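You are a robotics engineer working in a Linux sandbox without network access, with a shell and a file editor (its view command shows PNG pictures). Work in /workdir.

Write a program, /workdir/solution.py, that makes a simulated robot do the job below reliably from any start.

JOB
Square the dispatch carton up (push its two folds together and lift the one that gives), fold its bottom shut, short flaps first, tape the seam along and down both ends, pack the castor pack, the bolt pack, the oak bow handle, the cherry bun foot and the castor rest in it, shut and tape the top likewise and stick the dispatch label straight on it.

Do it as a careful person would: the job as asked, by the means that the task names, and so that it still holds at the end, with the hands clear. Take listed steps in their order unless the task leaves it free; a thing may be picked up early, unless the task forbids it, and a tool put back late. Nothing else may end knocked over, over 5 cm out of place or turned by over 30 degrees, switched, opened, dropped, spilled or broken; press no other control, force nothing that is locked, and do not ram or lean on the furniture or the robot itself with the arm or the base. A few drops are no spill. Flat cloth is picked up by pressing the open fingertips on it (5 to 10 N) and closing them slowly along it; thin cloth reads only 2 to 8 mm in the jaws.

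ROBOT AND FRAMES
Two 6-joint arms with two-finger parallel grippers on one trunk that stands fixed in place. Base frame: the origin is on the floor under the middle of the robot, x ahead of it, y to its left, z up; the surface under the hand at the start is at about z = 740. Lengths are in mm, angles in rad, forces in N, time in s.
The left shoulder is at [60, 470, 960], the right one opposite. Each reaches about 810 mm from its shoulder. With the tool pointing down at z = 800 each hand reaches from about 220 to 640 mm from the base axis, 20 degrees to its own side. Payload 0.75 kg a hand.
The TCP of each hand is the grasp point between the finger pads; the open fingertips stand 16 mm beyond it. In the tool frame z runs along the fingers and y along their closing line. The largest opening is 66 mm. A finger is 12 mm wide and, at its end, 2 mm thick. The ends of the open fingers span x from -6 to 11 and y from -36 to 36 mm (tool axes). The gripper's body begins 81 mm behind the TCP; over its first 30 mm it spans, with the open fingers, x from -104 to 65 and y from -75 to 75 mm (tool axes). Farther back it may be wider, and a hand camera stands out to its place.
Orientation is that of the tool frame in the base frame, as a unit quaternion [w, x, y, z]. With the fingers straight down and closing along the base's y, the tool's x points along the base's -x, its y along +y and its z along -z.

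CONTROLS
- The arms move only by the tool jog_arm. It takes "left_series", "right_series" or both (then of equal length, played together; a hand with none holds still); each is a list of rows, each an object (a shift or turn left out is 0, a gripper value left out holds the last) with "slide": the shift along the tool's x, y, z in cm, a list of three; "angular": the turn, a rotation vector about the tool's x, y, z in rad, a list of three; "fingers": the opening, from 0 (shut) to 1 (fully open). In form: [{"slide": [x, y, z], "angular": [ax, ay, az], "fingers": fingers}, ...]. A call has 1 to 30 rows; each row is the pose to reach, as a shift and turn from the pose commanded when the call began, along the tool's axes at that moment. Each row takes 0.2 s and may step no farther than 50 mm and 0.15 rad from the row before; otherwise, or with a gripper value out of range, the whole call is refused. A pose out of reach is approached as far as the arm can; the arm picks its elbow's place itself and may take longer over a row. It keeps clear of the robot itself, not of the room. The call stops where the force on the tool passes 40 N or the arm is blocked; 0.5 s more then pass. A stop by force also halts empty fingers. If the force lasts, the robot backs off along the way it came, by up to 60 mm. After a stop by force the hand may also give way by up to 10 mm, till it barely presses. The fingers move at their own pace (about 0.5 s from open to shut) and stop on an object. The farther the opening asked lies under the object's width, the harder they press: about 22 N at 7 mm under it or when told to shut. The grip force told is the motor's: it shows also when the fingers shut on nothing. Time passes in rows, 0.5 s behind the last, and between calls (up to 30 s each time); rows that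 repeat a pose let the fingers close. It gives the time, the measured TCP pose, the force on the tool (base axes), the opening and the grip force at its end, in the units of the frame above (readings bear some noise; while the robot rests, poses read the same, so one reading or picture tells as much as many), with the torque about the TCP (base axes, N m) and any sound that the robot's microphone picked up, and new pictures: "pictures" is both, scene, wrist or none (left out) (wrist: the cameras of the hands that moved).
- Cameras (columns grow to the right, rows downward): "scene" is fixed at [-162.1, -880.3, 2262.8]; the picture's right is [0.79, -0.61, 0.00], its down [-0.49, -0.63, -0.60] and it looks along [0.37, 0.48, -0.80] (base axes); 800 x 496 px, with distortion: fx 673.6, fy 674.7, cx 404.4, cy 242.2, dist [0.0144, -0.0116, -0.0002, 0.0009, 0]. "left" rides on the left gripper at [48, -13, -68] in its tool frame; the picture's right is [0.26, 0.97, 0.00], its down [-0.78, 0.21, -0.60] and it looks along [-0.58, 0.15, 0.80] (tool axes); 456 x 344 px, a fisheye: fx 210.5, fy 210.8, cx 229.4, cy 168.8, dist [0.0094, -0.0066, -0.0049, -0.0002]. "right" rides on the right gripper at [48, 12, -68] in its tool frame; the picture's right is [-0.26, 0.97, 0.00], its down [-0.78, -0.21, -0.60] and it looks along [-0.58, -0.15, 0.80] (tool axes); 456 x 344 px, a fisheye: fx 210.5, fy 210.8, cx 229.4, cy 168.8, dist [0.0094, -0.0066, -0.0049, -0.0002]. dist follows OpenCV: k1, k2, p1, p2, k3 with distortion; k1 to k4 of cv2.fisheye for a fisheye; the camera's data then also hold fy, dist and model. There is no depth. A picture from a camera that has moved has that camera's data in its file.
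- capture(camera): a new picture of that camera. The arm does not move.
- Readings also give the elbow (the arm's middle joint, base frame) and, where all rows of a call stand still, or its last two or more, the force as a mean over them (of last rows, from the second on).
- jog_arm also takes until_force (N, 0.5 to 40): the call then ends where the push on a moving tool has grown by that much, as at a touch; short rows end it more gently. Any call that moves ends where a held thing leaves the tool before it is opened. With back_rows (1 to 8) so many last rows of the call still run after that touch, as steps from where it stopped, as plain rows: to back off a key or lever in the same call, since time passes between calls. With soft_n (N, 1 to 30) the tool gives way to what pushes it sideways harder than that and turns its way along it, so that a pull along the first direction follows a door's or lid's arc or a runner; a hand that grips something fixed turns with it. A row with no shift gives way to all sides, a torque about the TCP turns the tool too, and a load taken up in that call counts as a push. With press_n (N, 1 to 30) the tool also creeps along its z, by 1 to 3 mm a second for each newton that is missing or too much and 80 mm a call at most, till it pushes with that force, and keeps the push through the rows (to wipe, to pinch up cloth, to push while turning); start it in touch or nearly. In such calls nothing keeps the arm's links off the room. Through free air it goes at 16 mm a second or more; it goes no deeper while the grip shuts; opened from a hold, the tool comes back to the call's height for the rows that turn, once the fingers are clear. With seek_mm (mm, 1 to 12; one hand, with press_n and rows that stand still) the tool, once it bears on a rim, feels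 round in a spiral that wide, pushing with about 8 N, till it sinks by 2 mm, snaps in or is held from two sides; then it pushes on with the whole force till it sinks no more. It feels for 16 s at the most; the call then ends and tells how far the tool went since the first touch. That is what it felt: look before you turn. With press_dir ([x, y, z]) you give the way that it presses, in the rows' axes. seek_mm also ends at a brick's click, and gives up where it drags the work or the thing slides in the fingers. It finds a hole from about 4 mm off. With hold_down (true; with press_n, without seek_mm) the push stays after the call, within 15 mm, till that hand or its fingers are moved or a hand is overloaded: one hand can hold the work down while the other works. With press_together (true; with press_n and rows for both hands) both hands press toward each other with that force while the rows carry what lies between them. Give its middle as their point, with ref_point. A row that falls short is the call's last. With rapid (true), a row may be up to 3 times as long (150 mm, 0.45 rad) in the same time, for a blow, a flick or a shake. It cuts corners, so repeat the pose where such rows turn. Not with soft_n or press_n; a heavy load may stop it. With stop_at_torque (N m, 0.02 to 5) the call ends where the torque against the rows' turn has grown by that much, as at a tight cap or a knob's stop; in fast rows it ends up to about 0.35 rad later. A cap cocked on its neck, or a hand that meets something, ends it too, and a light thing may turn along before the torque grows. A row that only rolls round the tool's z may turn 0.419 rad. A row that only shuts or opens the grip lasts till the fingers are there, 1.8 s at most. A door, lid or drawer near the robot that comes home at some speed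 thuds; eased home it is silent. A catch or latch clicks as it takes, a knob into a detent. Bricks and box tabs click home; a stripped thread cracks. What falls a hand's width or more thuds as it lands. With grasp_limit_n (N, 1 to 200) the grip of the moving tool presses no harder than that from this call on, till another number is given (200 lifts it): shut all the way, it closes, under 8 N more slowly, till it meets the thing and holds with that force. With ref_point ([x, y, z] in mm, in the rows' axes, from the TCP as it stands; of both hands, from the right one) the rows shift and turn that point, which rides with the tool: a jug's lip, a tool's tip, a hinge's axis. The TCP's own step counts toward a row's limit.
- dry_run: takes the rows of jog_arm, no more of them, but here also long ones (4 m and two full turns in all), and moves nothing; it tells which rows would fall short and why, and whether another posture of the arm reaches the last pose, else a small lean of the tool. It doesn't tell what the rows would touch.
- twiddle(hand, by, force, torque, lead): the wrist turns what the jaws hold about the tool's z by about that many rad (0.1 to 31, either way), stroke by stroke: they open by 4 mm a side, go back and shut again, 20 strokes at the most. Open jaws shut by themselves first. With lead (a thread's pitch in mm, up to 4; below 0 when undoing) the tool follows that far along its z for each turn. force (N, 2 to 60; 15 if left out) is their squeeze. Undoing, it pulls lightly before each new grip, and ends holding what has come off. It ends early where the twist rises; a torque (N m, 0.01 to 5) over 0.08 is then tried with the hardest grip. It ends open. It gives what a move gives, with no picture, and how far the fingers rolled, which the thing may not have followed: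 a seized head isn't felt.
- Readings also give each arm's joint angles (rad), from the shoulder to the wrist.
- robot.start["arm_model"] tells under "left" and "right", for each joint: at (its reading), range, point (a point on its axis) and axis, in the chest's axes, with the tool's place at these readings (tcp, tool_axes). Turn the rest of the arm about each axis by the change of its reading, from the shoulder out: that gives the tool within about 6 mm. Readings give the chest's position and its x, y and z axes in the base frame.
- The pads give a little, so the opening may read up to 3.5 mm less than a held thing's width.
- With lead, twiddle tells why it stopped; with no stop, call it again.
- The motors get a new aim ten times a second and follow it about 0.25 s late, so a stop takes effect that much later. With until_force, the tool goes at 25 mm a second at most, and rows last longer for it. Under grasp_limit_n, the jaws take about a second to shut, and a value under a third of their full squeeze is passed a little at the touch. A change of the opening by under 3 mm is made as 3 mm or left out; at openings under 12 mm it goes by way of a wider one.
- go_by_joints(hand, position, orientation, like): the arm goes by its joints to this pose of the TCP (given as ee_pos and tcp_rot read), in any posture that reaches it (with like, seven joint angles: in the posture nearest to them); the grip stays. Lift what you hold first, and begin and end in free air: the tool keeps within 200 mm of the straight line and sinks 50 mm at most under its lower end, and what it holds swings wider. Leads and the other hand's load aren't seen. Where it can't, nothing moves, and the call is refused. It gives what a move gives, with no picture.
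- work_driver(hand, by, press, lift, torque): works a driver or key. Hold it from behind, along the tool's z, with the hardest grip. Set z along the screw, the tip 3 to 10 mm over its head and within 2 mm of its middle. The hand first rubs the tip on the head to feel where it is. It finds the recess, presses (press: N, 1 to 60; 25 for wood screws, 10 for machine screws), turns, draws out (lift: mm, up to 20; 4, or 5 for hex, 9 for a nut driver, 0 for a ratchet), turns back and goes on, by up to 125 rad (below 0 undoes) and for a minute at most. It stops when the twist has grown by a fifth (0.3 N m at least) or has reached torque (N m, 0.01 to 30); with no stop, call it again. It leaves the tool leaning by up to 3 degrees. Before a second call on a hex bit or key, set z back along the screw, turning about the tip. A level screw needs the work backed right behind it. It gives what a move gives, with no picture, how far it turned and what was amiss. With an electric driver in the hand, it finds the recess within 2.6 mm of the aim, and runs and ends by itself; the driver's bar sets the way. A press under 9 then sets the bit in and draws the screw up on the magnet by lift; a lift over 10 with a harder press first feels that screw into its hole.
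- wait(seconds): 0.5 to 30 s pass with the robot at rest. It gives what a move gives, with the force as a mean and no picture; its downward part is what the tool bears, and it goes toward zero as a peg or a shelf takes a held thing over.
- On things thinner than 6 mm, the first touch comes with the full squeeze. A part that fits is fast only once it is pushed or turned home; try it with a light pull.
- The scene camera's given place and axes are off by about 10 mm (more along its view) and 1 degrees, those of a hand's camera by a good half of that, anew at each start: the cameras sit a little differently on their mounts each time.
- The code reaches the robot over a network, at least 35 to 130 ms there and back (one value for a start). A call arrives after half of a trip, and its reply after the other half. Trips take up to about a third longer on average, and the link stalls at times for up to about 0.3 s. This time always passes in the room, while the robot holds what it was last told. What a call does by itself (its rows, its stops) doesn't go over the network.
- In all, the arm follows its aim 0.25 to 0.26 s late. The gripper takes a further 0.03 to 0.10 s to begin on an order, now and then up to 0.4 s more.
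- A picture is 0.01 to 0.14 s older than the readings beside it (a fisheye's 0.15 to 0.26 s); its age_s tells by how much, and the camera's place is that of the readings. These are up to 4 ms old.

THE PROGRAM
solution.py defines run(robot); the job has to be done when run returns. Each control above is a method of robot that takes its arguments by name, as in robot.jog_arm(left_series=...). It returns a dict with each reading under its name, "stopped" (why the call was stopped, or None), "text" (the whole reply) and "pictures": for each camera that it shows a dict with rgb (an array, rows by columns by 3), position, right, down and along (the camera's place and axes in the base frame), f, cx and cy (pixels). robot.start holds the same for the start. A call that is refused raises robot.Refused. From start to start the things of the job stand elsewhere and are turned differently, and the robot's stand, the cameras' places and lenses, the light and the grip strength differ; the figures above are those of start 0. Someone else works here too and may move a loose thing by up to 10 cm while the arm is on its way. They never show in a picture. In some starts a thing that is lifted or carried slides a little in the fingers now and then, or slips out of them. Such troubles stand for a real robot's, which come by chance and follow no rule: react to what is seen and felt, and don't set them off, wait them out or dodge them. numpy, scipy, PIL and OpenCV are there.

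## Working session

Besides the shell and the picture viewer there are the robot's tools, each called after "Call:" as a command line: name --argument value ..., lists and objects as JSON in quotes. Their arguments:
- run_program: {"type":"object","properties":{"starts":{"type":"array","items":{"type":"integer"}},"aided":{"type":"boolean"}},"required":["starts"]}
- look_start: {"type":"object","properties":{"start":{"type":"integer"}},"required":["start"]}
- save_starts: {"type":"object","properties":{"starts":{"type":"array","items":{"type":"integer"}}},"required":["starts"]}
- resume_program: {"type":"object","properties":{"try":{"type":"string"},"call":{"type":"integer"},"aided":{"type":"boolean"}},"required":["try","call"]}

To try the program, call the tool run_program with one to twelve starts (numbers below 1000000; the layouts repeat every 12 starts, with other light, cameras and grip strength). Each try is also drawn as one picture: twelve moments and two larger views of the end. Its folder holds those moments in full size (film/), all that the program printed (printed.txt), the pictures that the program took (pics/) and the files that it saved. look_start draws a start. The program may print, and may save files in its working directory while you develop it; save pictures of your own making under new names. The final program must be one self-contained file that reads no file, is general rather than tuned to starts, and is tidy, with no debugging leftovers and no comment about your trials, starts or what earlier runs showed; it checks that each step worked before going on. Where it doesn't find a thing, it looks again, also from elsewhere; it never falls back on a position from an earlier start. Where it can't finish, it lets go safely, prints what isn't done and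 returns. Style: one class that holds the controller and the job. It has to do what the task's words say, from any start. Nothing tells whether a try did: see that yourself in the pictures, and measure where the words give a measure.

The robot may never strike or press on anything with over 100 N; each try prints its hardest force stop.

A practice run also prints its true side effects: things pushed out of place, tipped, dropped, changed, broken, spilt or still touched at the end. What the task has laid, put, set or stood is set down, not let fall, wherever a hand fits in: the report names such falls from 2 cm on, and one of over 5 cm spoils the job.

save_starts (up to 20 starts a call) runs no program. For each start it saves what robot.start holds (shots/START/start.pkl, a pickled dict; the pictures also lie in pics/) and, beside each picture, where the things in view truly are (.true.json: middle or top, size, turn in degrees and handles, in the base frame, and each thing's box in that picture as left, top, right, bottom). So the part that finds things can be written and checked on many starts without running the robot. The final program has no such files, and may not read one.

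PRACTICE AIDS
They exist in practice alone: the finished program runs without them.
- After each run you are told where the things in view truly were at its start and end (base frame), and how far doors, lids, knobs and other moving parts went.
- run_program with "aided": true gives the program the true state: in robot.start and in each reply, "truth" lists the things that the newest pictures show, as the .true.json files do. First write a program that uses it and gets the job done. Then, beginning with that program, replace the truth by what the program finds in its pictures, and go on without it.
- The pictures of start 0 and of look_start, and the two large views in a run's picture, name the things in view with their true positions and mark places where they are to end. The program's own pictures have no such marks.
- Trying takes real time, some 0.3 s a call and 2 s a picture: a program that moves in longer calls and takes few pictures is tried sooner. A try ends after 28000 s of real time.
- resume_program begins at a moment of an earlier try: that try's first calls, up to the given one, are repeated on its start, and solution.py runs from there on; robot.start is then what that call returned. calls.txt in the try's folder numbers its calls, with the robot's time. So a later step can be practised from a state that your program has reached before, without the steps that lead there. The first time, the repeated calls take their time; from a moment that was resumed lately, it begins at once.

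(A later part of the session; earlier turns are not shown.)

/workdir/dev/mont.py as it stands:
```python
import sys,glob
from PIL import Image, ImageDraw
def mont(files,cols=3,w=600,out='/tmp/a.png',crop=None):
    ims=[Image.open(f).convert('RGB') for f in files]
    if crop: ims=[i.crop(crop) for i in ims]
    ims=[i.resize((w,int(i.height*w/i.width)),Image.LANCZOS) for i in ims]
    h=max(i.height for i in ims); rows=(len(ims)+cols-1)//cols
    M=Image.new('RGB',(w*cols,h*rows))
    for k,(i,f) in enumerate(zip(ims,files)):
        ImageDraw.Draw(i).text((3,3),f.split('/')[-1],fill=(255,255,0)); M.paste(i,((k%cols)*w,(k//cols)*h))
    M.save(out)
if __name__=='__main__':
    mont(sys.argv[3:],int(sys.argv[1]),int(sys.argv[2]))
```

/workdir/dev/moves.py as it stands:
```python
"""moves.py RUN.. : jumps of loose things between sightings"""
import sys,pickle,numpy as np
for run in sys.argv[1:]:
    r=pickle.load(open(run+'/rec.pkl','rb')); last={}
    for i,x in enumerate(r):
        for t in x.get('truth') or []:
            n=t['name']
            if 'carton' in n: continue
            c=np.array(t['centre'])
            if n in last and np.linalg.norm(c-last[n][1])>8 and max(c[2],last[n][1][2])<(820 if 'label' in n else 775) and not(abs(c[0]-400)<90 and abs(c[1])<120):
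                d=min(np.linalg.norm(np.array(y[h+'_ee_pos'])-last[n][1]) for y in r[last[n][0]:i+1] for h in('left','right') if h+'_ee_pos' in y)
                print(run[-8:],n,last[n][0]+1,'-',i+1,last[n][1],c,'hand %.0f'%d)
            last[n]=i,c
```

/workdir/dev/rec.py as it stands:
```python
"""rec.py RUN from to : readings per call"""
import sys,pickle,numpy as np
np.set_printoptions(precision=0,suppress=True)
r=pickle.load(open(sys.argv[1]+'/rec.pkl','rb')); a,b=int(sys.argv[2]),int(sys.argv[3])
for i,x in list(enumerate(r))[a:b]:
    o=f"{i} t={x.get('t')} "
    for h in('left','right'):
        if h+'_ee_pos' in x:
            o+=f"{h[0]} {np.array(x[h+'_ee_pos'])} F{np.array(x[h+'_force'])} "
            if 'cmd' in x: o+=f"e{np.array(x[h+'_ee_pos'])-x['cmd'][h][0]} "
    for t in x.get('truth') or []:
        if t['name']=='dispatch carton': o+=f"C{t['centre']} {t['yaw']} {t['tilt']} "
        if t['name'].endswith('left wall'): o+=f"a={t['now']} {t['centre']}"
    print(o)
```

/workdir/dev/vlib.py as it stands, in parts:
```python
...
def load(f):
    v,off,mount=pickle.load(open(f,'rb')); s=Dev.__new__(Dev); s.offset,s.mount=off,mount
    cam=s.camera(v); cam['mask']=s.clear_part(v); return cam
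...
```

Call:
run_program --starts '[12,14,16,20]' --aided true

```text
start 12: the program ran to its end; ended at 303 s after 162 calls; force stops 0; side effects: none; picture: runs/073_start12/film.png
truly, at the start (base frame, mm): dispatch carton middle [472.0, 57.0, 742.0], turned -105.0 degrees; castor pack middle [459.0, 400.0, 757.0], turned 156.0 degrees; dispatch carton inside top [429.0, 69.0, 828.0], turned -105.0 degrees; bolt pack middle [565.0, 266.0, 755.0], turned -123.0 degrees; oak bow handle middle [423.0, 285.0, 755.0], turned 104.0 degrees; cherry bun foot middle [670.0, 282.0, 759.0], turned -176.0 degrees; castor rest middle [324.0, 363.0, 749.0], turned -139.0 degrees; dispatch label middle [462.0, -498.0, 815.0], turned -86.0 degrees; dispatch carton back bottom flap middle [336.0, -82.0, 752.0], turned to 0.0 degrees (shut 90.0, open 0.0); dispatch carton right bottom flap middle [331.0, -116.0, 745.0], turned to -0.0 degrees (shut 90.0, open 0.0); dispatch carton back wall middle [427.0, -107.0, 752.0], turned to 178.0 degrees (shut 90.0, open 0.0); dispatch carton right wall middle [417.0, -141.0, 745.0], turned to 2.0 degrees (shut 90.0, open 0.0); dispatch carton front bottom flap middle [382.0, 82.0, 742.0], turned to 0.0 degrees (shut 90.0, open 0.0); dispatch carton left bottom flap middle [395.0, 115.0, 749.0], turned to 0.0 degrees (shut 90.0, open 0.0); dispatch carton back top flap middle [517.0, -132.0, 752.0], turned to 0.0 degrees (shut 90.0, open 0.0); dispatch carton left wall middle [481.0, 91.0, 749.0], turned to 2.0 degrees (shut 90.0, open 0.0)
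truly, at the end (base frame, mm): dispatch carton middle [366.0, -144.0, 876.0], turned -46.0 degrees; castor pack middle [459.0, 400.0, 757.0], turned 156.0 degrees; dispatch carton inside top [429.0, -83.0, 921.0], turned -46.0 degrees; bolt pack middle [565.0, 266.0, 755.0], turned -123.0 degrees; oak bow handle middle [423.0, 285.0, 755.0], turned 104.0 degrees; cherry bun foot middle [670.0, 282.0, 759.0], turned -176.0 degrees; castor rest middle [324.0, 363.0, 749.0], turned -139.0 degrees; dispatch label middle [462.0, -498.0, 815.0], turned -86.0 degrees; dispatch carton right wall middle [513.0, -170.0, 876.0], turned to 90.9 degrees (shut 90.0, open 0.0); red tape gun middle [542.0, -320.0, 769.0], turned 0.0 degrees; dispatch carton right bottom flap middle [482.0, -139.0, 923.0], turned to 90.1 degrees (shut 90.0, open 0.0); label feeder middle [488.0, -496.0, 777.0], turned -86.0 degrees; dispatch carton right top flap middle [513.0, -170.0, 787.0], turned to -0.0 degrees (shut 90.0, open 0.0); dispatch carton front bottom flap middle [397.0, -114.0, 927.0], turned to 90.3 degrees (shut 90.0, open 0.0); dispatch carton front top flap middle [367.0, -143.0, 783.0], turned to 1.8 degrees (shut 90.0, open 0.0); dispatch carton back bottom flap middle [458.0, -51.0, 927.0], turned to 90.3 degrees (shut 90.0, open 0.0)
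truly, parts that move: dispatch carton back bottom flap turns from 90 (shut) to 0 (open) degrees: 0 at the start, -1.5 to 90.3 on the way, 90.3 at the end; dispatch carton right bottom flap turns from 90 (shut) to 0 (open) degrees: -0 at the start, -0 to 147.1 on the way, 90.1 at the end; dispatch carton back wall turns from 90 (shut) to 0 (open) degrees: 178 at the start, 45 to 178 on the way, 89.1 at the end; dispatch carton right wall turns from 90 (shut) to 0 (open) degrees: 2 at the start, 2 to 135 on the way, 90.9 at the end; dispatch carton front bottom flap turns from 90 (shut) to 0 (open) degrees: 0 at the start, -1.5 to 90.3 on the way, 90.3 at the end; dispatch carton left bottom flap turns from 90 (shut) to 0 (open) degrees: 0 at the start, 0 to 147.3 on the way, 90.1 at the end; dispatch carton back top flap turns from 90 (shut) to 0 (open) degrees: 0 at the start, 0 to 8.4 on the way, 1 at the end; dispatch carton left wall turns from 90 (shut) to 0 (open) degrees: 2 at the start, 2 to 135 on the way, 90.9 at the end
Stopped because the flaps could not be held down. Not done: tape the bottom, stand it upright, pack it, fold its top shut, tape the top, label it.

start 14: the program ran to its end; ended at 306 s after 163 calls; force stops 0; side effects: none; picture: runs/073_start14/film.png
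truly, at the start (base frame, mm): dispatch carton middle [503.0, 18.0, 742.0], turned -106.0 degrees; castor pack middle [547.0, 270.0, 757.0], turned 10.0 degrees; bolt pack middle [555.0, 386.0, 755.0], turned 56.0 degrees; oak bow handle middle [428.0, 295.0, 755.0], turned -97.0 degrees; cherry bun foot middle [360.0, 216.0, 759.0], turned -51.0 degrees; castor rest middle [354.0, 338.0, 749.0], turned 138.0 degrees; dispatch label middle [678.0, -512.0, 815.0], turned -82.0 degrees; dispatch carton back bottom flap middle [365.0, -118.0, 752.0], turned to 0.0 degrees (shut 90.0, open 0.0); dispatch carton back wall middle [455.0, -145.0, 752.0], turned to 178.0 degrees (shut 90.0, open 0.0); dispatch carton front bottom flap middle [413.0, 45.0, 742.0], turned to 0.0 degrees (shut 90.0, open 0.0); dispatch carton left bottom flap middle [426.0, 77.0, 749.0], turned to 0.0 degrees (shut 90.0, open 0.0); dispatch carton back top flap middle [545.0, -171.0, 752.0], turned to 0.0 degrees (shut 90.0, open 0.0); dispatch carton left wall middle [513.0, 52.0, 749.0], turned to 2.0 degrees (shut 90.0, open 0.0); dispatch carton front top flap middle [593.0, -8.0, 742.0], turned to 0.0 degrees (shut 90.0, open 0.0); dispatch carton left top flap middle [599.0, 26.0, 749.0], turned to 0.0 degrees (shut 90.0, open 0.0); red tape gun middle [566.0, -341.0, 769.0], turned -7.0 degrees
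truly, at the end (base frame, mm): dispatch carton middle [364.0, -145.0, 876.0], turned -46.0 degrees; castor pack middle [547.0, 270.0, 757.0], turned 10.0 degrees; dispatch carton inside top [427.0, -84.0, 921.0], turned -46.0 degrees; bolt pack middle [555.0, 386.0, 755.0], turned 56.0 degrees; oak bow handle middle [428.0, 295.0, 755.0], turned -97.0 degrees; cherry bun foot middle [360.0, 216.0, 759.0], turned -51.0 degrees; castor rest middle [354.0, 338.0, 749.0], turned 138.0 degrees; dispatch label middle [678.0, -512.0, 815.0], turned -82.0 degrees; dispatch carton right bottom flap middle [479.0, -139.0, 923.0], turned to 90.1 degrees (shut 90.0, open 0.0); dispatch carton right wall middle [510.0, -169.0, 876.0], turned to 91.8 degrees (shut 90.0, open 0.0); dispatch carton front bottom flap middle [395.0, -115.0, 927.0], turned to 90.3 degrees (shut 90.0, open 0.0); dispatch carton left bottom flap middle [371.0, -25.0, 923.0], turned to 90.0 degrees (shut 90.0, open 0.0); red tape gun middle [570.0, -338.0, 769.0], turned -7.0 degrees; dispatch carton back bottom flap middle [454.0, -50.0, 927.0], turned to 90.3 degrees (shut 90.0, open 0.0); dispatch carton right top flap middle [510.0, -169.0, 787.0], turned to -0.0 degrees (shut 90.0, open 0.0); dispatch carton left wall middle [339.0, 5.0, 876.0], turned to 91.8 degrees (shut 90.0, open 0.0)
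truly, parts that move: dispatch carton back bottom flap turns from 90 (shut) to 0 (open) degrees: 0 at the start, -1.5 to 90.3 on the way, 90.3 at the end; dispatch carton back wall turns from 90 (shut) to 0 (open) degrees: 178 at the start, 45 to 178 on the way, 88.2 at the end; dispatch carton front bottom flap turns from 90 (shut) to 0 (open) degrees: 0 at the start, -1.4 to 90.3 on the way, 90.3 at the end; dispatch carton left bottom flap turns from 90 (shut) to 0 (open) degrees: 0 at the start, 0 to 147.2 on the way, 90 at the end; dispatch carton back top flap turns from 90 (shut) to 0 (open) degrees: 0 at the start, -1.3 to 2.8 on the way, 0.5 at the end; dispatch carton left wall turns from 90 (shut) to 0 (open) degrees: 2 at the start, 2 to 135 on the way, 91.8 at the end; dispatch carton front top flap turns from 90 (shut) to 0 (open) degrees: 0 at the start, 0 to 7.6 on the way, 1.8 at the end; dispatch carton left top flap turns from 90 (shut) to 0 (open) degrees: 0 at the start, 0 to 0 on the way, -0 at the end
Stopped because the flaps could not be held down. Not done: tape the bottom, stand it upright, pack it, fold its top shut, tape the top, label it.

start 16: the program ran to its end; ended at 316 s after 169 calls; force stops 1, the hardest at 47 N; side effects: none; picture: runs/073_start16/film.png
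truly, at the start (base frame, mm): dispatch carton middle [408.0, 36.0, 742.0], turned -96.0 degrees; castor pack middle [517.0, 269.0, 757.0], turned 110.0 degrees; dispatch carton inside top [363.0, 40.0, 828.0], turned -96.0 degrees; bolt pack middle [626.0, 336.0, 755.0], turned -111.0 degrees; oak bow handle middle [408.0, 376.0, 755.0], turned 41.0 degrees; cherry bun foot middle [358.0, 230.0, 759.0], turned 155.0 degrees; castor rest middle [265.0, 303.0, 749.0], turned -136.0 degrees; dispatch label middle [411.0, -520.0, 815.0], turned -85.0 degrees; dispatch carton back bottom flap middle [297.0, -123.0, 752.0], turned to 0.0 degrees (shut 90.0, open 0.0); dispatch carton back wall middle [390.0, -133.0, 752.0], turned to 178.0 degrees (shut 90.0, open 0.0); dispatch carton back top flap middle [483.0, -143.0, 752.0], turned to 0.0 degrees (shut 90.0, open 0.0); dispatch carton front bottom flap middle [314.0, 46.0, 742.0], turned to 0.0 degrees (shut 90.0, open 0.0); dispatch carton left bottom flap middle [322.0, 80.0, 749.0], turned to 0.0 degrees (shut 90.0, open 0.0); dispatch carton left wall middle [411.0, 71.0, 749.0], turned to 2.0 degrees (shut 90.0, open 0.0); dispatch carton front top flap middle [501.0, 26.0, 742.0], turned to 0.0 degrees (shut 90.0, open 0.0); dispatch carton left top flap middle [501.0, 61.0, 749.0], turned to 0.0 degrees (shut 90.0, open 0.0)
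truly, at the end (base frame, mm): dispatch carton middle [463.0, -77.0, 876.0], turned -37.0 degrees; castor pack middle [517.0, 269.0, 757.0], turned 110.0 degrees; dispatch carton inside top [516.0, -8.0, 921.0], turned -37.0 degrees; bolt pack middle [626.0, 336.0, 755.0], turned -111.0 degrees; oak bow handle middle [408.0, 376.0, 755.0], turned 41.0 degrees; cherry bun foot middle [358.0, 230.0, 759.0], turned 155.0 degrees; castor rest middle [265.0, 303.0, 749.0], turned -136.0 degrees; dispatch label middle [411.0, -520.0, 815.0], turned -85.0 degrees; dispatch carton front bottom flap middle [489.0, -43.0, 927.0], turned to 90.2 degrees (shut 90.0, open 0.0); dispatch carton left bottom flap middle [454.0, 37.0, 923.0], turned to 90.0 degrees (shut 90.0, open 0.0); dispatch carton back bottom flap middle [546.0, 24.0, 927.0], turned to 90.2 degrees (shut 90.0, open 0.0); dispatch carton left wall middle [421.0, 64.0, 876.0], turned to 88.3 degrees (shut 90.0, open 0.0); dispatch carton right bottom flap middle [581.0, -56.0, 923.0], turned to 90.0 degrees (shut 90.0, open 0.0); dispatch carton back wall middle [572.0, 58.0, 876.0], turned to 91.7 degrees (shut 90.0, open 0.0); dispatch carton right wall middle [614.0, -84.0, 876.0], turned to 88.3 degrees (shut 90.0, open 0.0); dispatch carton front top flap middle [460.0, -81.0, 783.0], turned to -6.3 degrees (shut 90.0, open 0.0)
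truly, parts that move: dispatch carton back bottom flap turns from 90 (shut) to 0 (open) degrees: 0 at the start, -0.3 to 90.3 on the way, 90.2 at the end; dispatch carton back wall turns from 90 (shut) to 0 (open) degrees: 178 at the start, 45 to 178 on the way, 91.7 at the end; dispatch carton back top flap turns from 90 (shut) to 0 (open) degrees: 0 at the start, 0 to 18.4 on the way, 6.6 at the end; dispatch carton front bottom flap turns from 90 (shut) to 0 (open) degrees: 0 at the start, -0.4 to 90.3 on the way, 90.2 at the end; dispatch carton left bottom flap turns from 90 (shut) to 0 (open) degrees: 0 at the start, 0 to 147.6 on the way, 90 at the end; dispatch carton left wall turns from 90 (shut) to 0 (open) degrees: 2 at the start, 2 to 135 on the way, 88.3 at the end; dispatch carton front top flap turns from 90 (shut) to 0 (open) degrees: 0 at the start, -18.5 to 4.9 on the way, -6.3 at the end; dispatch carton left top flap turns from 90 (shut) to 0 (open) degrees: 0 at the start, 0 to 0 on the way, -0 at the end
Stopped because the right hand cannot reach [ 637. -132.  950.]. Not done: stand it upright, pack it, fold its top shut, tape the top, label it.

start 20: the program ran to its end; ended at 149 s after 93 calls; force stops 0; side effects: none; picture: runs/073_start20/film.png
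truly, at the start (base frame, mm): dispatch carton middle [440.0, 41.0, 742.0], turned -77.0 degrees; castor pack middle [655.0, 288.0, 757.0], turned 87.0 degrees; dispatch carton inside top [396.0, 31.0, 828.0], turned -77.0 degrees; bolt pack middle [538.0, 231.0, 755.0], turned -165.0 degrees; oak bow handle middle [415.0, 266.0, 755.0], turned 16.0 degrees; cherry bun foot middle [507.0, 446.0, 759.0], turned 22.0 degrees; castor rest middle [401.0, 347.0, 749.0], turned -48.0 degrees; dispatch label middle [547.0, -513.0, 815.0], turned -88.0 degrees; dispatch carton back bottom flap middle [387.0, -145.0, 752.0], turned to 0.0 degrees (shut 90.0, open 0.0); dispatch carton front bottom flap middle [348.0, 20.0, 742.0], turned to 0.0 degrees (shut 90.0, open 0.0); dispatch carton left bottom flap middle [344.0, 55.0, 749.0], turned to 0.0 degrees (shut 90.0, open 0.0); dispatch carton back wall middle [478.0, -124.0, 752.0], turned to 178.0 degrees (shut 90.0, open 0.0); dispatch carton left wall middle [432.0, 75.0, 749.0], turned to 2.0 degrees (shut 90.0, open 0.0); dispatch carton back top flap middle [570.0, -103.0, 752.0], turned to 0.0 degrees (shut 90.0, open 0.0); dispatch carton front top flap middle [531.0, 62.0, 742.0], turned to 0.0 degrees (shut 90.0, open 0.0); dispatch carton left top flap middle [519.0, 96.0, 749.0], turned to 0.0 degrees (shut 90.0, open 0.0)
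truly, at the end (base frame, mm): dispatch carton middle [442.0, 62.0, 742.0], turned -77.0 degrees; castor pack middle [655.0, 288.0, 757.0], turned 87.0 degrees; dispatch carton inside top [398.0, 52.0, 828.0], turned -77.0 degrees; bolt pack middle [538.0, 231.0, 755.0], turned -165.0 degrees; oak bow handle middle [415.0, 266.0, 755.0], turned 16.0 degrees; cherry bun foot middle [507.0, 446.0, 759.0], turned 22.0 degrees; castor rest middle [401.0, 347.0, 749.0], turned -48.0 degrees; dispatch label middle [547.0, -513.0, 815.0], turned -88.0 degrees; dispatch carton back bottom flap middle [389.0, -125.0, 752.0], turned to 0.0 degrees (shut 90.0, open 0.0); dispatch carton left wall middle [434.0, 96.0, 749.0], turned to 2.0 degrees (shut 90.0, open 0.0); dispatch carton left bottom flap middle [346.0, 75.0, 749.0], turned to 0.0 degrees (shut 90.0, open 0.0); dispatch carton back wall middle [481.0, -103.0, 752.0], turned to 178.0 degrees (shut 90.0, open 0.0); dispatch carton front bottom flap middle [350.0, 40.0, 742.0], turned to 0.0 degrees (shut 90.0, open 0.0); dispatch carton left top flap middle [521.0, 117.0, 749.0], turned to 0.0 degrees (shut 90.0, open 0.0); dispatch carton front top flap middle [533.0, 83.0, 742.0], turned to 0.0 degrees (shut 90.0, open 0.0); dispatch carton back top flap middle [572.0, -82.0, 752.0], turned to 0.0 degrees (shut 90.0, open 0.0)
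truly, parts that move: dispatch carton back bottom flap turns from 90 (shut) to 0 (open) degrees: 0 at the start, 0 to 0 on the way, 0 at the end; dispatch carton front bottom flap turns from 90 (shut) to 0 (open) degrees: 0 at the start, 0 to 0 on the way, 0 at the end; dispatch carton left bottom flap turns from 90 (shut) to 0 (open) degrees: 0 at the start, 0 to 0 on the way, 0 at the end; dispatch carton back wall turns from 90 (shut) to 0 (open) degrees: 178 at the start, 176.6 to 178 on the way, 178 at the end; dispatch carton left wall turns from 90 (shut) to 0 (open) degrees: 2 at the start, 2 to 3.4 on the way, 2 at the end; dispatch carton back top flap turns from 90 (shut) to 0 (open) degrees: 0 at the start, 0 to 0 on the way, 0 at the end; dispatch carton front top flap turns from 90 (shut) to 0 (open) degrees: 0 at the start, 0 to 0 on the way, 0 at the end; dispatch carton left top flap turns from 90 (shut) to 0 (open) degrees: 0 at the start, 0 to 0 on the way, 0 at the end
Stopped because the carton did not stay square. Not done: square the carton up, fold its bottom shut, tape the bottom, stand it upright, pack it, fold its top shut, tape the top, label it.
```

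```bash
cd /workdir; cat > dev/sum <<'E'
#!/bin/bash
# short summary of runs
for d in "$@"; do echo "== $d: $(grep -h 'Stopped\|is packed' $d/printed.txt | tail -1)"; /workdir/dev/lg $d | grep -E '!!|stopped|Traceback|MOVED|real |   label|castor rest p|thud|q0\.[0-6]' | cut -c1-230; done
E
chmod +x dev/sum; dev/sum runs/073_start*; python3 dev/moves.py runs/073_start*
```

```text
== runs/073_start12: Stopped because the flaps could not be held down. Not done: tape the bottom, stand it upright, pack it, fold its top shut, tape the top, label it.
 !! lay_tape the tape was not laid all the way and cut [True, True, True, False]
 !! lay_tape the flaps could not be held down
 !! lay_tape the flaps could not be held down
 !! lay_tape the flaps could not be held down
Traceback run:1710 g:1849 seal:1665 insist:702 lay_tape:1653 tape:1349 Trouble('the flaps could not be held down')
real 470 s, sim 303 s
== runs/073_start14: Stopped because the flaps could not be held down. Not done: tape the bottom, stand it upright, pack it, fold its top shut, tape the top, label it.
 !! lay_tape the tape was not laid all the way and cut [True, True, True, False]
 !! lay_tape the flaps could not be held down
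 !! lay_tape the flaps could not be held down
 !! lay_tape the flaps could not be held down
Traceback run:1710 g:1849 seal:1665 insist:702 lay_tape:1653 tape:1349 Trouble('the flaps could not be held down')
real 477 s, sim 306 s
== runs/073_start16: Stopped because the right hand cannot reach [ 637. -132.  950.]. Not done: stand it upright, pack it, fold its top shut, tape the top, label it.
 fit 60 [435.2 -7.4 93.2 2.9] q0.36 err [37.2 -1.9 1.2] [-11.6 -7 -7 ] [-0.6 0.7 0.4]
 fit 99 [420.1 -83.1 131.9 0.3] q0.48 err [-9.4 -7.1 -2.1] [-3 -2.5 1.7] [1.5 2.1 1.5]
 >> 133 stopped in row 6 (right hand): the arm was blocked; the commanded pose is now the measured one
 !! return_gun a move was stopped: stopped in row 6 (right hand): the arm was blocked; the commanded pose is now the measured one
 fit 152 [401.1 -109.5 43.6 -0.2] q0.30 err [-12.4 -46 -90.4] [-0.4 0.7 -0.2] [-72.8 -28.4 7.9]
 fit 155 [405.9 -71.4 131.5 -0.2] q0.67 err [-7.6 -7.9 -2.5] [-4.6 0 2.7] [4.1 -2 2.9]
 !! g the left arm cannot turn far enough at [306 51 900]
 >> 157 stopped in row 4 (right hand): the force on the tool passed its limit at 47 N (the readings are from after the stop); the commanded pose is now the me
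 fit 161 [511.8 -17.8 142.7 -2.4] q0.63 err [-5.7 -8.3 -0.3] [-0.6 0.6 0.3] [1.8 -3.6 -6.7]
 !! g the right hand cannot reach [643 -128 950]
 fit 165 [506 -22.1 142.9 -2.4] q0.67 err [-11.5 -12.6 -0.1] [0.8 -0.1 -0.2] [0.2 -1.4 -0.2]
 !! g the right hand cannot reach [637 -132 950]
Traceback run:1710 turn_over:1673 bring_to:1153 insist:702 g:1849 shift:1143 carry:1097 swing:664 Trouble('the right hand cannot reach [637 -132 950]')
real 489 s, sim 316 s
== runs/073_start20: Stopped because the carton did not stay square. Not done: square the carton up, fold its bottom shut, tape the bottom, stand it upright, pack it, fold its top shut, tape the top, label it.
 >> 34 stopped in row 12 (right hand): the arm was blocked; the commanded pose is now the measured one
 !! a move was stopped: stopped in row 12 (right hand): the arm was blocked; the commanded pose is now the measured one
 >> 47 stopped in row 11 (right hand): the arm was blocked; the commanded pose is now the measured one
 !! a move was stopped: stopped in row 11 (right hand): the arm was blocked; the commanded pose is now the measured one
 >> 60 stopped in row 11 (right hand): the arm was blocked; the commanded pose is now the measured one
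 !! a move was stopped: stopped in row 11 (right hand): the arm was blocked; the commanded pose is now the measured one
 >> 73 stopped in row 12 (right hand): the arm was blocked; the commanded pose is now the measured one
 !! a move was stopped: stopped in row 12 (right hand): the arm was blocked; the commanded pose is now the measured one
 >> 86 stopped in row 11 (right hand): the arm was blocked; the commanded pose is now the measured one
 !! a move was stopped: stopped in row 11 (right hand): the arm was blocked; the commanded pose is now the measured one
Traceback run:1710 g:1849 square_up:1065 Trouble('the carton did not stay square')
real 197 s, sim 149 s
```

```bash
cd /workdir && dev/lg runs/073_start12 | sed -n '/fold_long/,/held down/p' | cut -c1-150 | tail -22; echo; dev/lg runs/073_start20 | head -9 | cut -c1-150; python3 dev/rec.py runs/073_start20 31 35; echo;  dev/lg runs/073_start16 | grep -E "^cal|fit |shift|near|seal" | cut -c1-150; python3 dev/rec.py runs/073_start16 130 134
```

```text
117 measured g56 tw-1.2 true [-193 4 13] model [-200 -1 6] F [3.9 3.6 -4.9]
118 (-160, -56, -35) g56 tw-1.3 true [-154 4 -53] model [-161 -1 -58] F [-2.8 -3.7 -4.5]
119 (-135, -52, -35, (8, 1)) g56 tw4.6 true [-134 2 -57] model [-129 -3 -49] F [-9.5 -3.5 -4.7]
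 >> 120 heard: rip, rip
120 (-135, -6, -25, (7, 3)) g56 tw6.9 true [-134 -1 -10] model [-122 -6 2] F [-5.7 -0.6 -6.5]
 >> 121 heard: rip, rip
121 (-65, 13, 20, (2, -14)) g58 tw-0.5 true [-57 11 12] model [-62 1 15] F [-1.6 0.5 9.1]
 >> 124 heard: rip, rip, rip
124 (100, 13, 35, (2, -11)) g58 tw2.1 true [104 13 12] model [107 0 13] F [-2.4 2.3 4.9]
125 (136, -8, 62, (-1, -3)) g59 tw0.2 true [139 20 -15] model [139 2 -11] F [0.5 -0.1 -3.1]
126 (135, -50, 62, (-9, -2)) g62 tw-5.9 true [136 24 -66] model [122 -1 -49] F [6.5 0.7 -3.4]
 >> 127 heard: snap
127 (136, -55, 36, (-6, -1)) g62 tw-7.2 true [149 22 -63] model [126 -3 -51] F [6.9 -3.1 -1.8]
128 (185, 30, 35) g61 tw-6.7 true [207 23 23] model [184 -1 35] F [-2.6 2.2 -4.7]
 !! lay_tape the tape was not laid all the way and cut [True, True, True, False]
 fit 132 [422.6 -82.9 135 2.6] q0.90 err [-4.9 -0.4 1 ]
 fit 134 [422.8 -84.1 135.2 2.6] q0.95 err [-4.7 -1.6 1.2]
 >> 135 left hand out of reach, approached as far as the arm can: row 5 (row 5: the arm would meet the other arm; short by 6.0 mm and 0.035 rad)
 >> 136 left hand out of reach, approached as far as the arm can: row 1 (row 1: the arm would meet the other arm; short by 34.0 mm and 0.0 rad)
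 >> 137 left hand out of reach, approached as far as the arm can: row 1 (row 1: the arm would meet the other arm; short by 27.0 mm and 0.0 rad)
 astride 87
 !! lay_tape the flaps could not be held down

cal [444.6 38.4 13.3] [-0.9 -0.1 -0.2 3.5 -1.3 1.8] [-0.4 -0 0.2 0.6 -1.8 3.2]
 find tape gun [524.7 -356.6 10 ] 1.0
 roll 63.6960671191609 -381.23331003196193
 hover [-11.8 -3.7 0.1 4.4] 0.6
 table [127.9 1.4] [-301.3 -0.3]
 >> 34 stopped in row 12 (right hand): the arm was blocked; the commanded pose is now the measured one
 !! a move was stopped: stopped in row 12 (right hand): the arm was blocked; the commanded pose is now the measured one
 flat [444.7 40.5 13.2 1.5] 0.96
 hover [-12 -0.2 0.3 4.8] 0.5672727272727273
31 t=45.6 l [376. 162. 752.] F[-0. -2.  8.] e[-0. -3.  3.] r [ 482. -265.  756.] F[-3. -3.  9.] e[-2. -4. -1.] C[440.0, 41.0, 742.0] -77.0 0 a=2.0 [432.0, 75.0, 749.0]
32 t=46.6 l [376. 163. 752.] F[ 3. -5.  9.] e[ 6. -7.  8.] r [ 480. -265.  760.] F[ 2. -0. -1.] e[ -8.  -6. -18.] C[440.0, 41.0, 742.0] -77.0 0 a=2.0 [432.0, 75.0, 749.0]
33 t=49.4 l [374. 161. 752.] F[-2.  3.  6.] r [ 484. -247.  769.] F[-0. -0.  0.] C[440.0, 46.0, 742.0] -77.0 0 a=3.4 [432.0, 80.0, 751.0]
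34 t=53.8 l [ 383.  169. 1086.] F[-0. -0. -1.] e[ -1.   0. -20.] r [ 485. -251. 1102.] F[-4. -1. -1.] e[  1.  -2. -16.] C[440.0, 46.0, 742.0] -77.0 0 a=2.0 [432.0, 81.0, 749.0]

cal [401.5 29.5 -5.9] [-0.7 -0.1 -0.3 4 1.7 4.7] [1.5 -0.3 0.6 -4.7 1.1 2.4]
 fit 49 [385 -67.9 83.5 3.9] q0.80 err [-7.5 -7.9 0.5] [-0.8 0 -0 ] [2.5 -1.1 -0.2]
 fit 60 [391.3 -13.6 93.3 -3 ] q0.74 err [-6.7 -8.1 1.3] [-3 -1.2 -1.6] [1.6 2.2 -0.7]
 fit 60 [435.2 -7.4 93.2 2.9] q0.36 err [37.2 -1.9 1.2] [-11.6 -7 -7 ] [-0.6 0.7 0.4]
 fit 67 [388 -16.5 92.5 -2.9] q0.85 err [-6 -9.5 0.5] [-1.4 -0.4 -0.6] [0.3 0.4 0.3]
 fit 78 [421.8 -79.7 133.7 -0.2] q0.84 err [-9.2 -8.2 -1.3] [-2.2 -0.6 1.2] [1.2 0.3 0.1]
[78] shift t=167.5 C[368, -131, 876] y-45 t90 a=88.4 lbo=88 rbo=88 
 fit 99 [419.8 -83.1 132.5 0.2] q0.77 err [-9.7 -7.1 -1.5] [-2.2 -1.5 1.3] [1.8 1.4 0.9]
 fit 99 [420.1 -83.1 131.9 0.3] q0.48 err [-9.4 -7.1 -2.1] [-3 -2.5 1.7] [1.5 2.1 1.5]
 near [-0.9 1.9 0.5] 0.8116883116883117
 near [-3.1 -1.2 0 ] 0.8
 fit 112 [418.3 -84.2 133.6 -0.1] q0.93 err [-11.2 -8.2 -0.4]
 fit 131 [418.7 -85.4 133.5 -0.1] q0.95 err [-9.8 -7.4 -0.5]
 fit 136 [417.8 -87.4 133.5 -0.2] q0.79 err [-10.7 -9.4 -0.5]
[143] seal t=279.3 a=88.3 
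 fit 152 [401.1 -109.5 43.6 -0.2] q0.30 err [-12.4 -46 -90.4] [-0.4 0.7 -0.2] [-72.8 -28.4 7.9]
 fit 155 [405.9 -71.4 131.5 -0.2] q0.67 err [-7.6 -7.9 -2.5] [-4.6 0 2.7] [4.1 -2 2.9]
[155] shift t=293.3 C[349, -122, 876] y-46 t90 a=88.2 
 fit 161 [511.8 -17.8 142.7 -2.4] q0.63 err [-5.7 -8.3 -0.3] [-0.6 0.6 0.3] [1.8 -3.6 -6.7]
 fit 165 [506 -22.1 142.9 -2.4] q0.67 err [-11.5 -12.6 -0.1] [0.8 -0.1 -0.2] [0.2 -1.4 -0.2]
Traceback run:1710 turn_over:1673 bring_to:1153 insist:702 g:1849 shift:1143 carry:1097 swing:664 Trouble('the right hand cannot reach [637 -132 950]'
130 t=None C[364.0, -136.0, 876.0] -46.0 90 a=88.3 [344.0, 10.0, 876.0]
131 t=None C[364.0, -136.0, 876.0] -46.0 90 a=88.3 [344.0, 10.0, 876.0]
132 t=264.1 l [ 400.   71. 1050.] F[0. 1. 0.] r [ 310.   21. 1075.] F[-3. -3. -7.] C[364.0, -136.0, 876.0] -46.0 90 a=88.3 [344.0, 10.0, 876.0]
133 t=265.5 l [ 418.   85. 1092.] F[-3.  4. -2.] e[19. 17. -9.] r [ 308.   26. 1105.] F[-0. -0. -5.] e[ -3.   7. -25.] C[364.0, -136.0, 876.0] -46.0 90 a=88.3 [344.0, 10.0, 876.0]
```

```bash
cd /workdir && python3 - <<'E'
import pickle,numpy as np
np.set_printoptions(precision=0,suppress=True,linewidth=200)
r=pickle.load(open('runs/073_start16/rec.pkl','rb'))
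for k in list(range(144,151))+[155,156,157]:
    x=r[k-1]
    if 'left_ee_pos' not in x: continue
    print(k,*[f"{h[0]} {np.array(x[h+'_ee_pos'])} F{np.array(x[h+'_force'])} q{np.degrees(np.delete(x[h+'_joint angles'],2))}" for h in('left','right')],[t['centre'] for t in x['truth'] if t['name']=='dispatch carton'],x['t'])
E
python3 dev/mont.py 3 456 runs/073_start12/pics/13[24]*left.png runs/073_start14/pics/13[0-9]*left.png 2>&1 | tail -1; ls runs/073_start12/pics | grep png | tail -12 | tr '\n' ' '
```

```text
144 l [ 420.   27. 1014.] F[ 2. -1. -1.] q[ 51.  13. 103. -31.   2.   1.] r [ 454. -238.  996.] F[-3. -0. -0.] q[  15.   14.   92.   41.   72. -121.] [] 282.5
145 l [ 420.   26. 1014.] F[ 1. -2. -0.] q[ 51.  13. 103. -31.   1.   1.] r [ 466. -252.  971.] F[1. 0. 1.] q[  12.   17.   93.   42.   70. -124.] [] 283.3
146 l [ 438.   18. 1016.] F[-2.  3.  0.] q[ 50.  16.  99. -12.   2. -18.] r [ 452. -229.  951.] F[ 0. -4. 11.] q[  16.   17.   97.   44.   65. -125.] [] 284.9
147 l [ 447.  116. 1077.] F[-3.  2. -2.] q[ 30.   8.  92.  52.  48. -90.] r [ 356. -222.  871.] F[ 2. -0. -2.] q[  24.    7.  138.   94.   33. -172.] [] 287.1
148 l [ 458.  125. 1071.] F[ 0. -0.  0.] q[ 29.   9.  92.  49.  47. -90.] r [ 359. -229.  866.] F[-1.  0.  1.] q[  22.    8.  138.   95.   34. -174.] [] 287.9
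149 l [ 450.  147. 1107.] F[-0.  0. -2.] q[ 28.   4.  90.  42.  52. -79.] r [ 344. -235.  925.] F[ 2.  0. -1.] q[  23.   -5.  140.   81.   33. -154.] [] 289.4
150 l [ 382.   55. 1171.] F[-2.  1. -1.] q[ 46.  36.  15.  17. 109. -48.] r [ 223. -152.  919.] F[-1. -1.  0.] q[ 62.  -4. 124.   3.  42. -57.] [] 291.1
156 l [ 284.  -15. 1089.] F[ 2. -2. -1.] q[  55.    7.  115.  133.   41. -137.] r [ 432. -118.  918.] F[-15.  -3.  30.] q[  22.   52.   65.   70.  100. -139.] [[460.0, -78.0, 873.0]] 297.7
157 l [ 288.  -37. 1143.] F[ 1. -2.  0.] q[  55.    8.  104.  123.   40. -119.] r [ 426. -127.  902.] F[-4. -2.  2.] q[  22.   52.   66.   65.  100. -151.] [[464.0, -76.0, 876.0]] 298.9
FileNotFoundError: [Errno 2] No such file or directory: 'runs/073_start12/pics/13[24]*left.png'
124_right.png 127_right.png 129_right.png 134_right.png 136_left.png 142_right.png 160_left.png 162_left.png 168_left.png 170_left.png 177_left.png 179_left.png 
```

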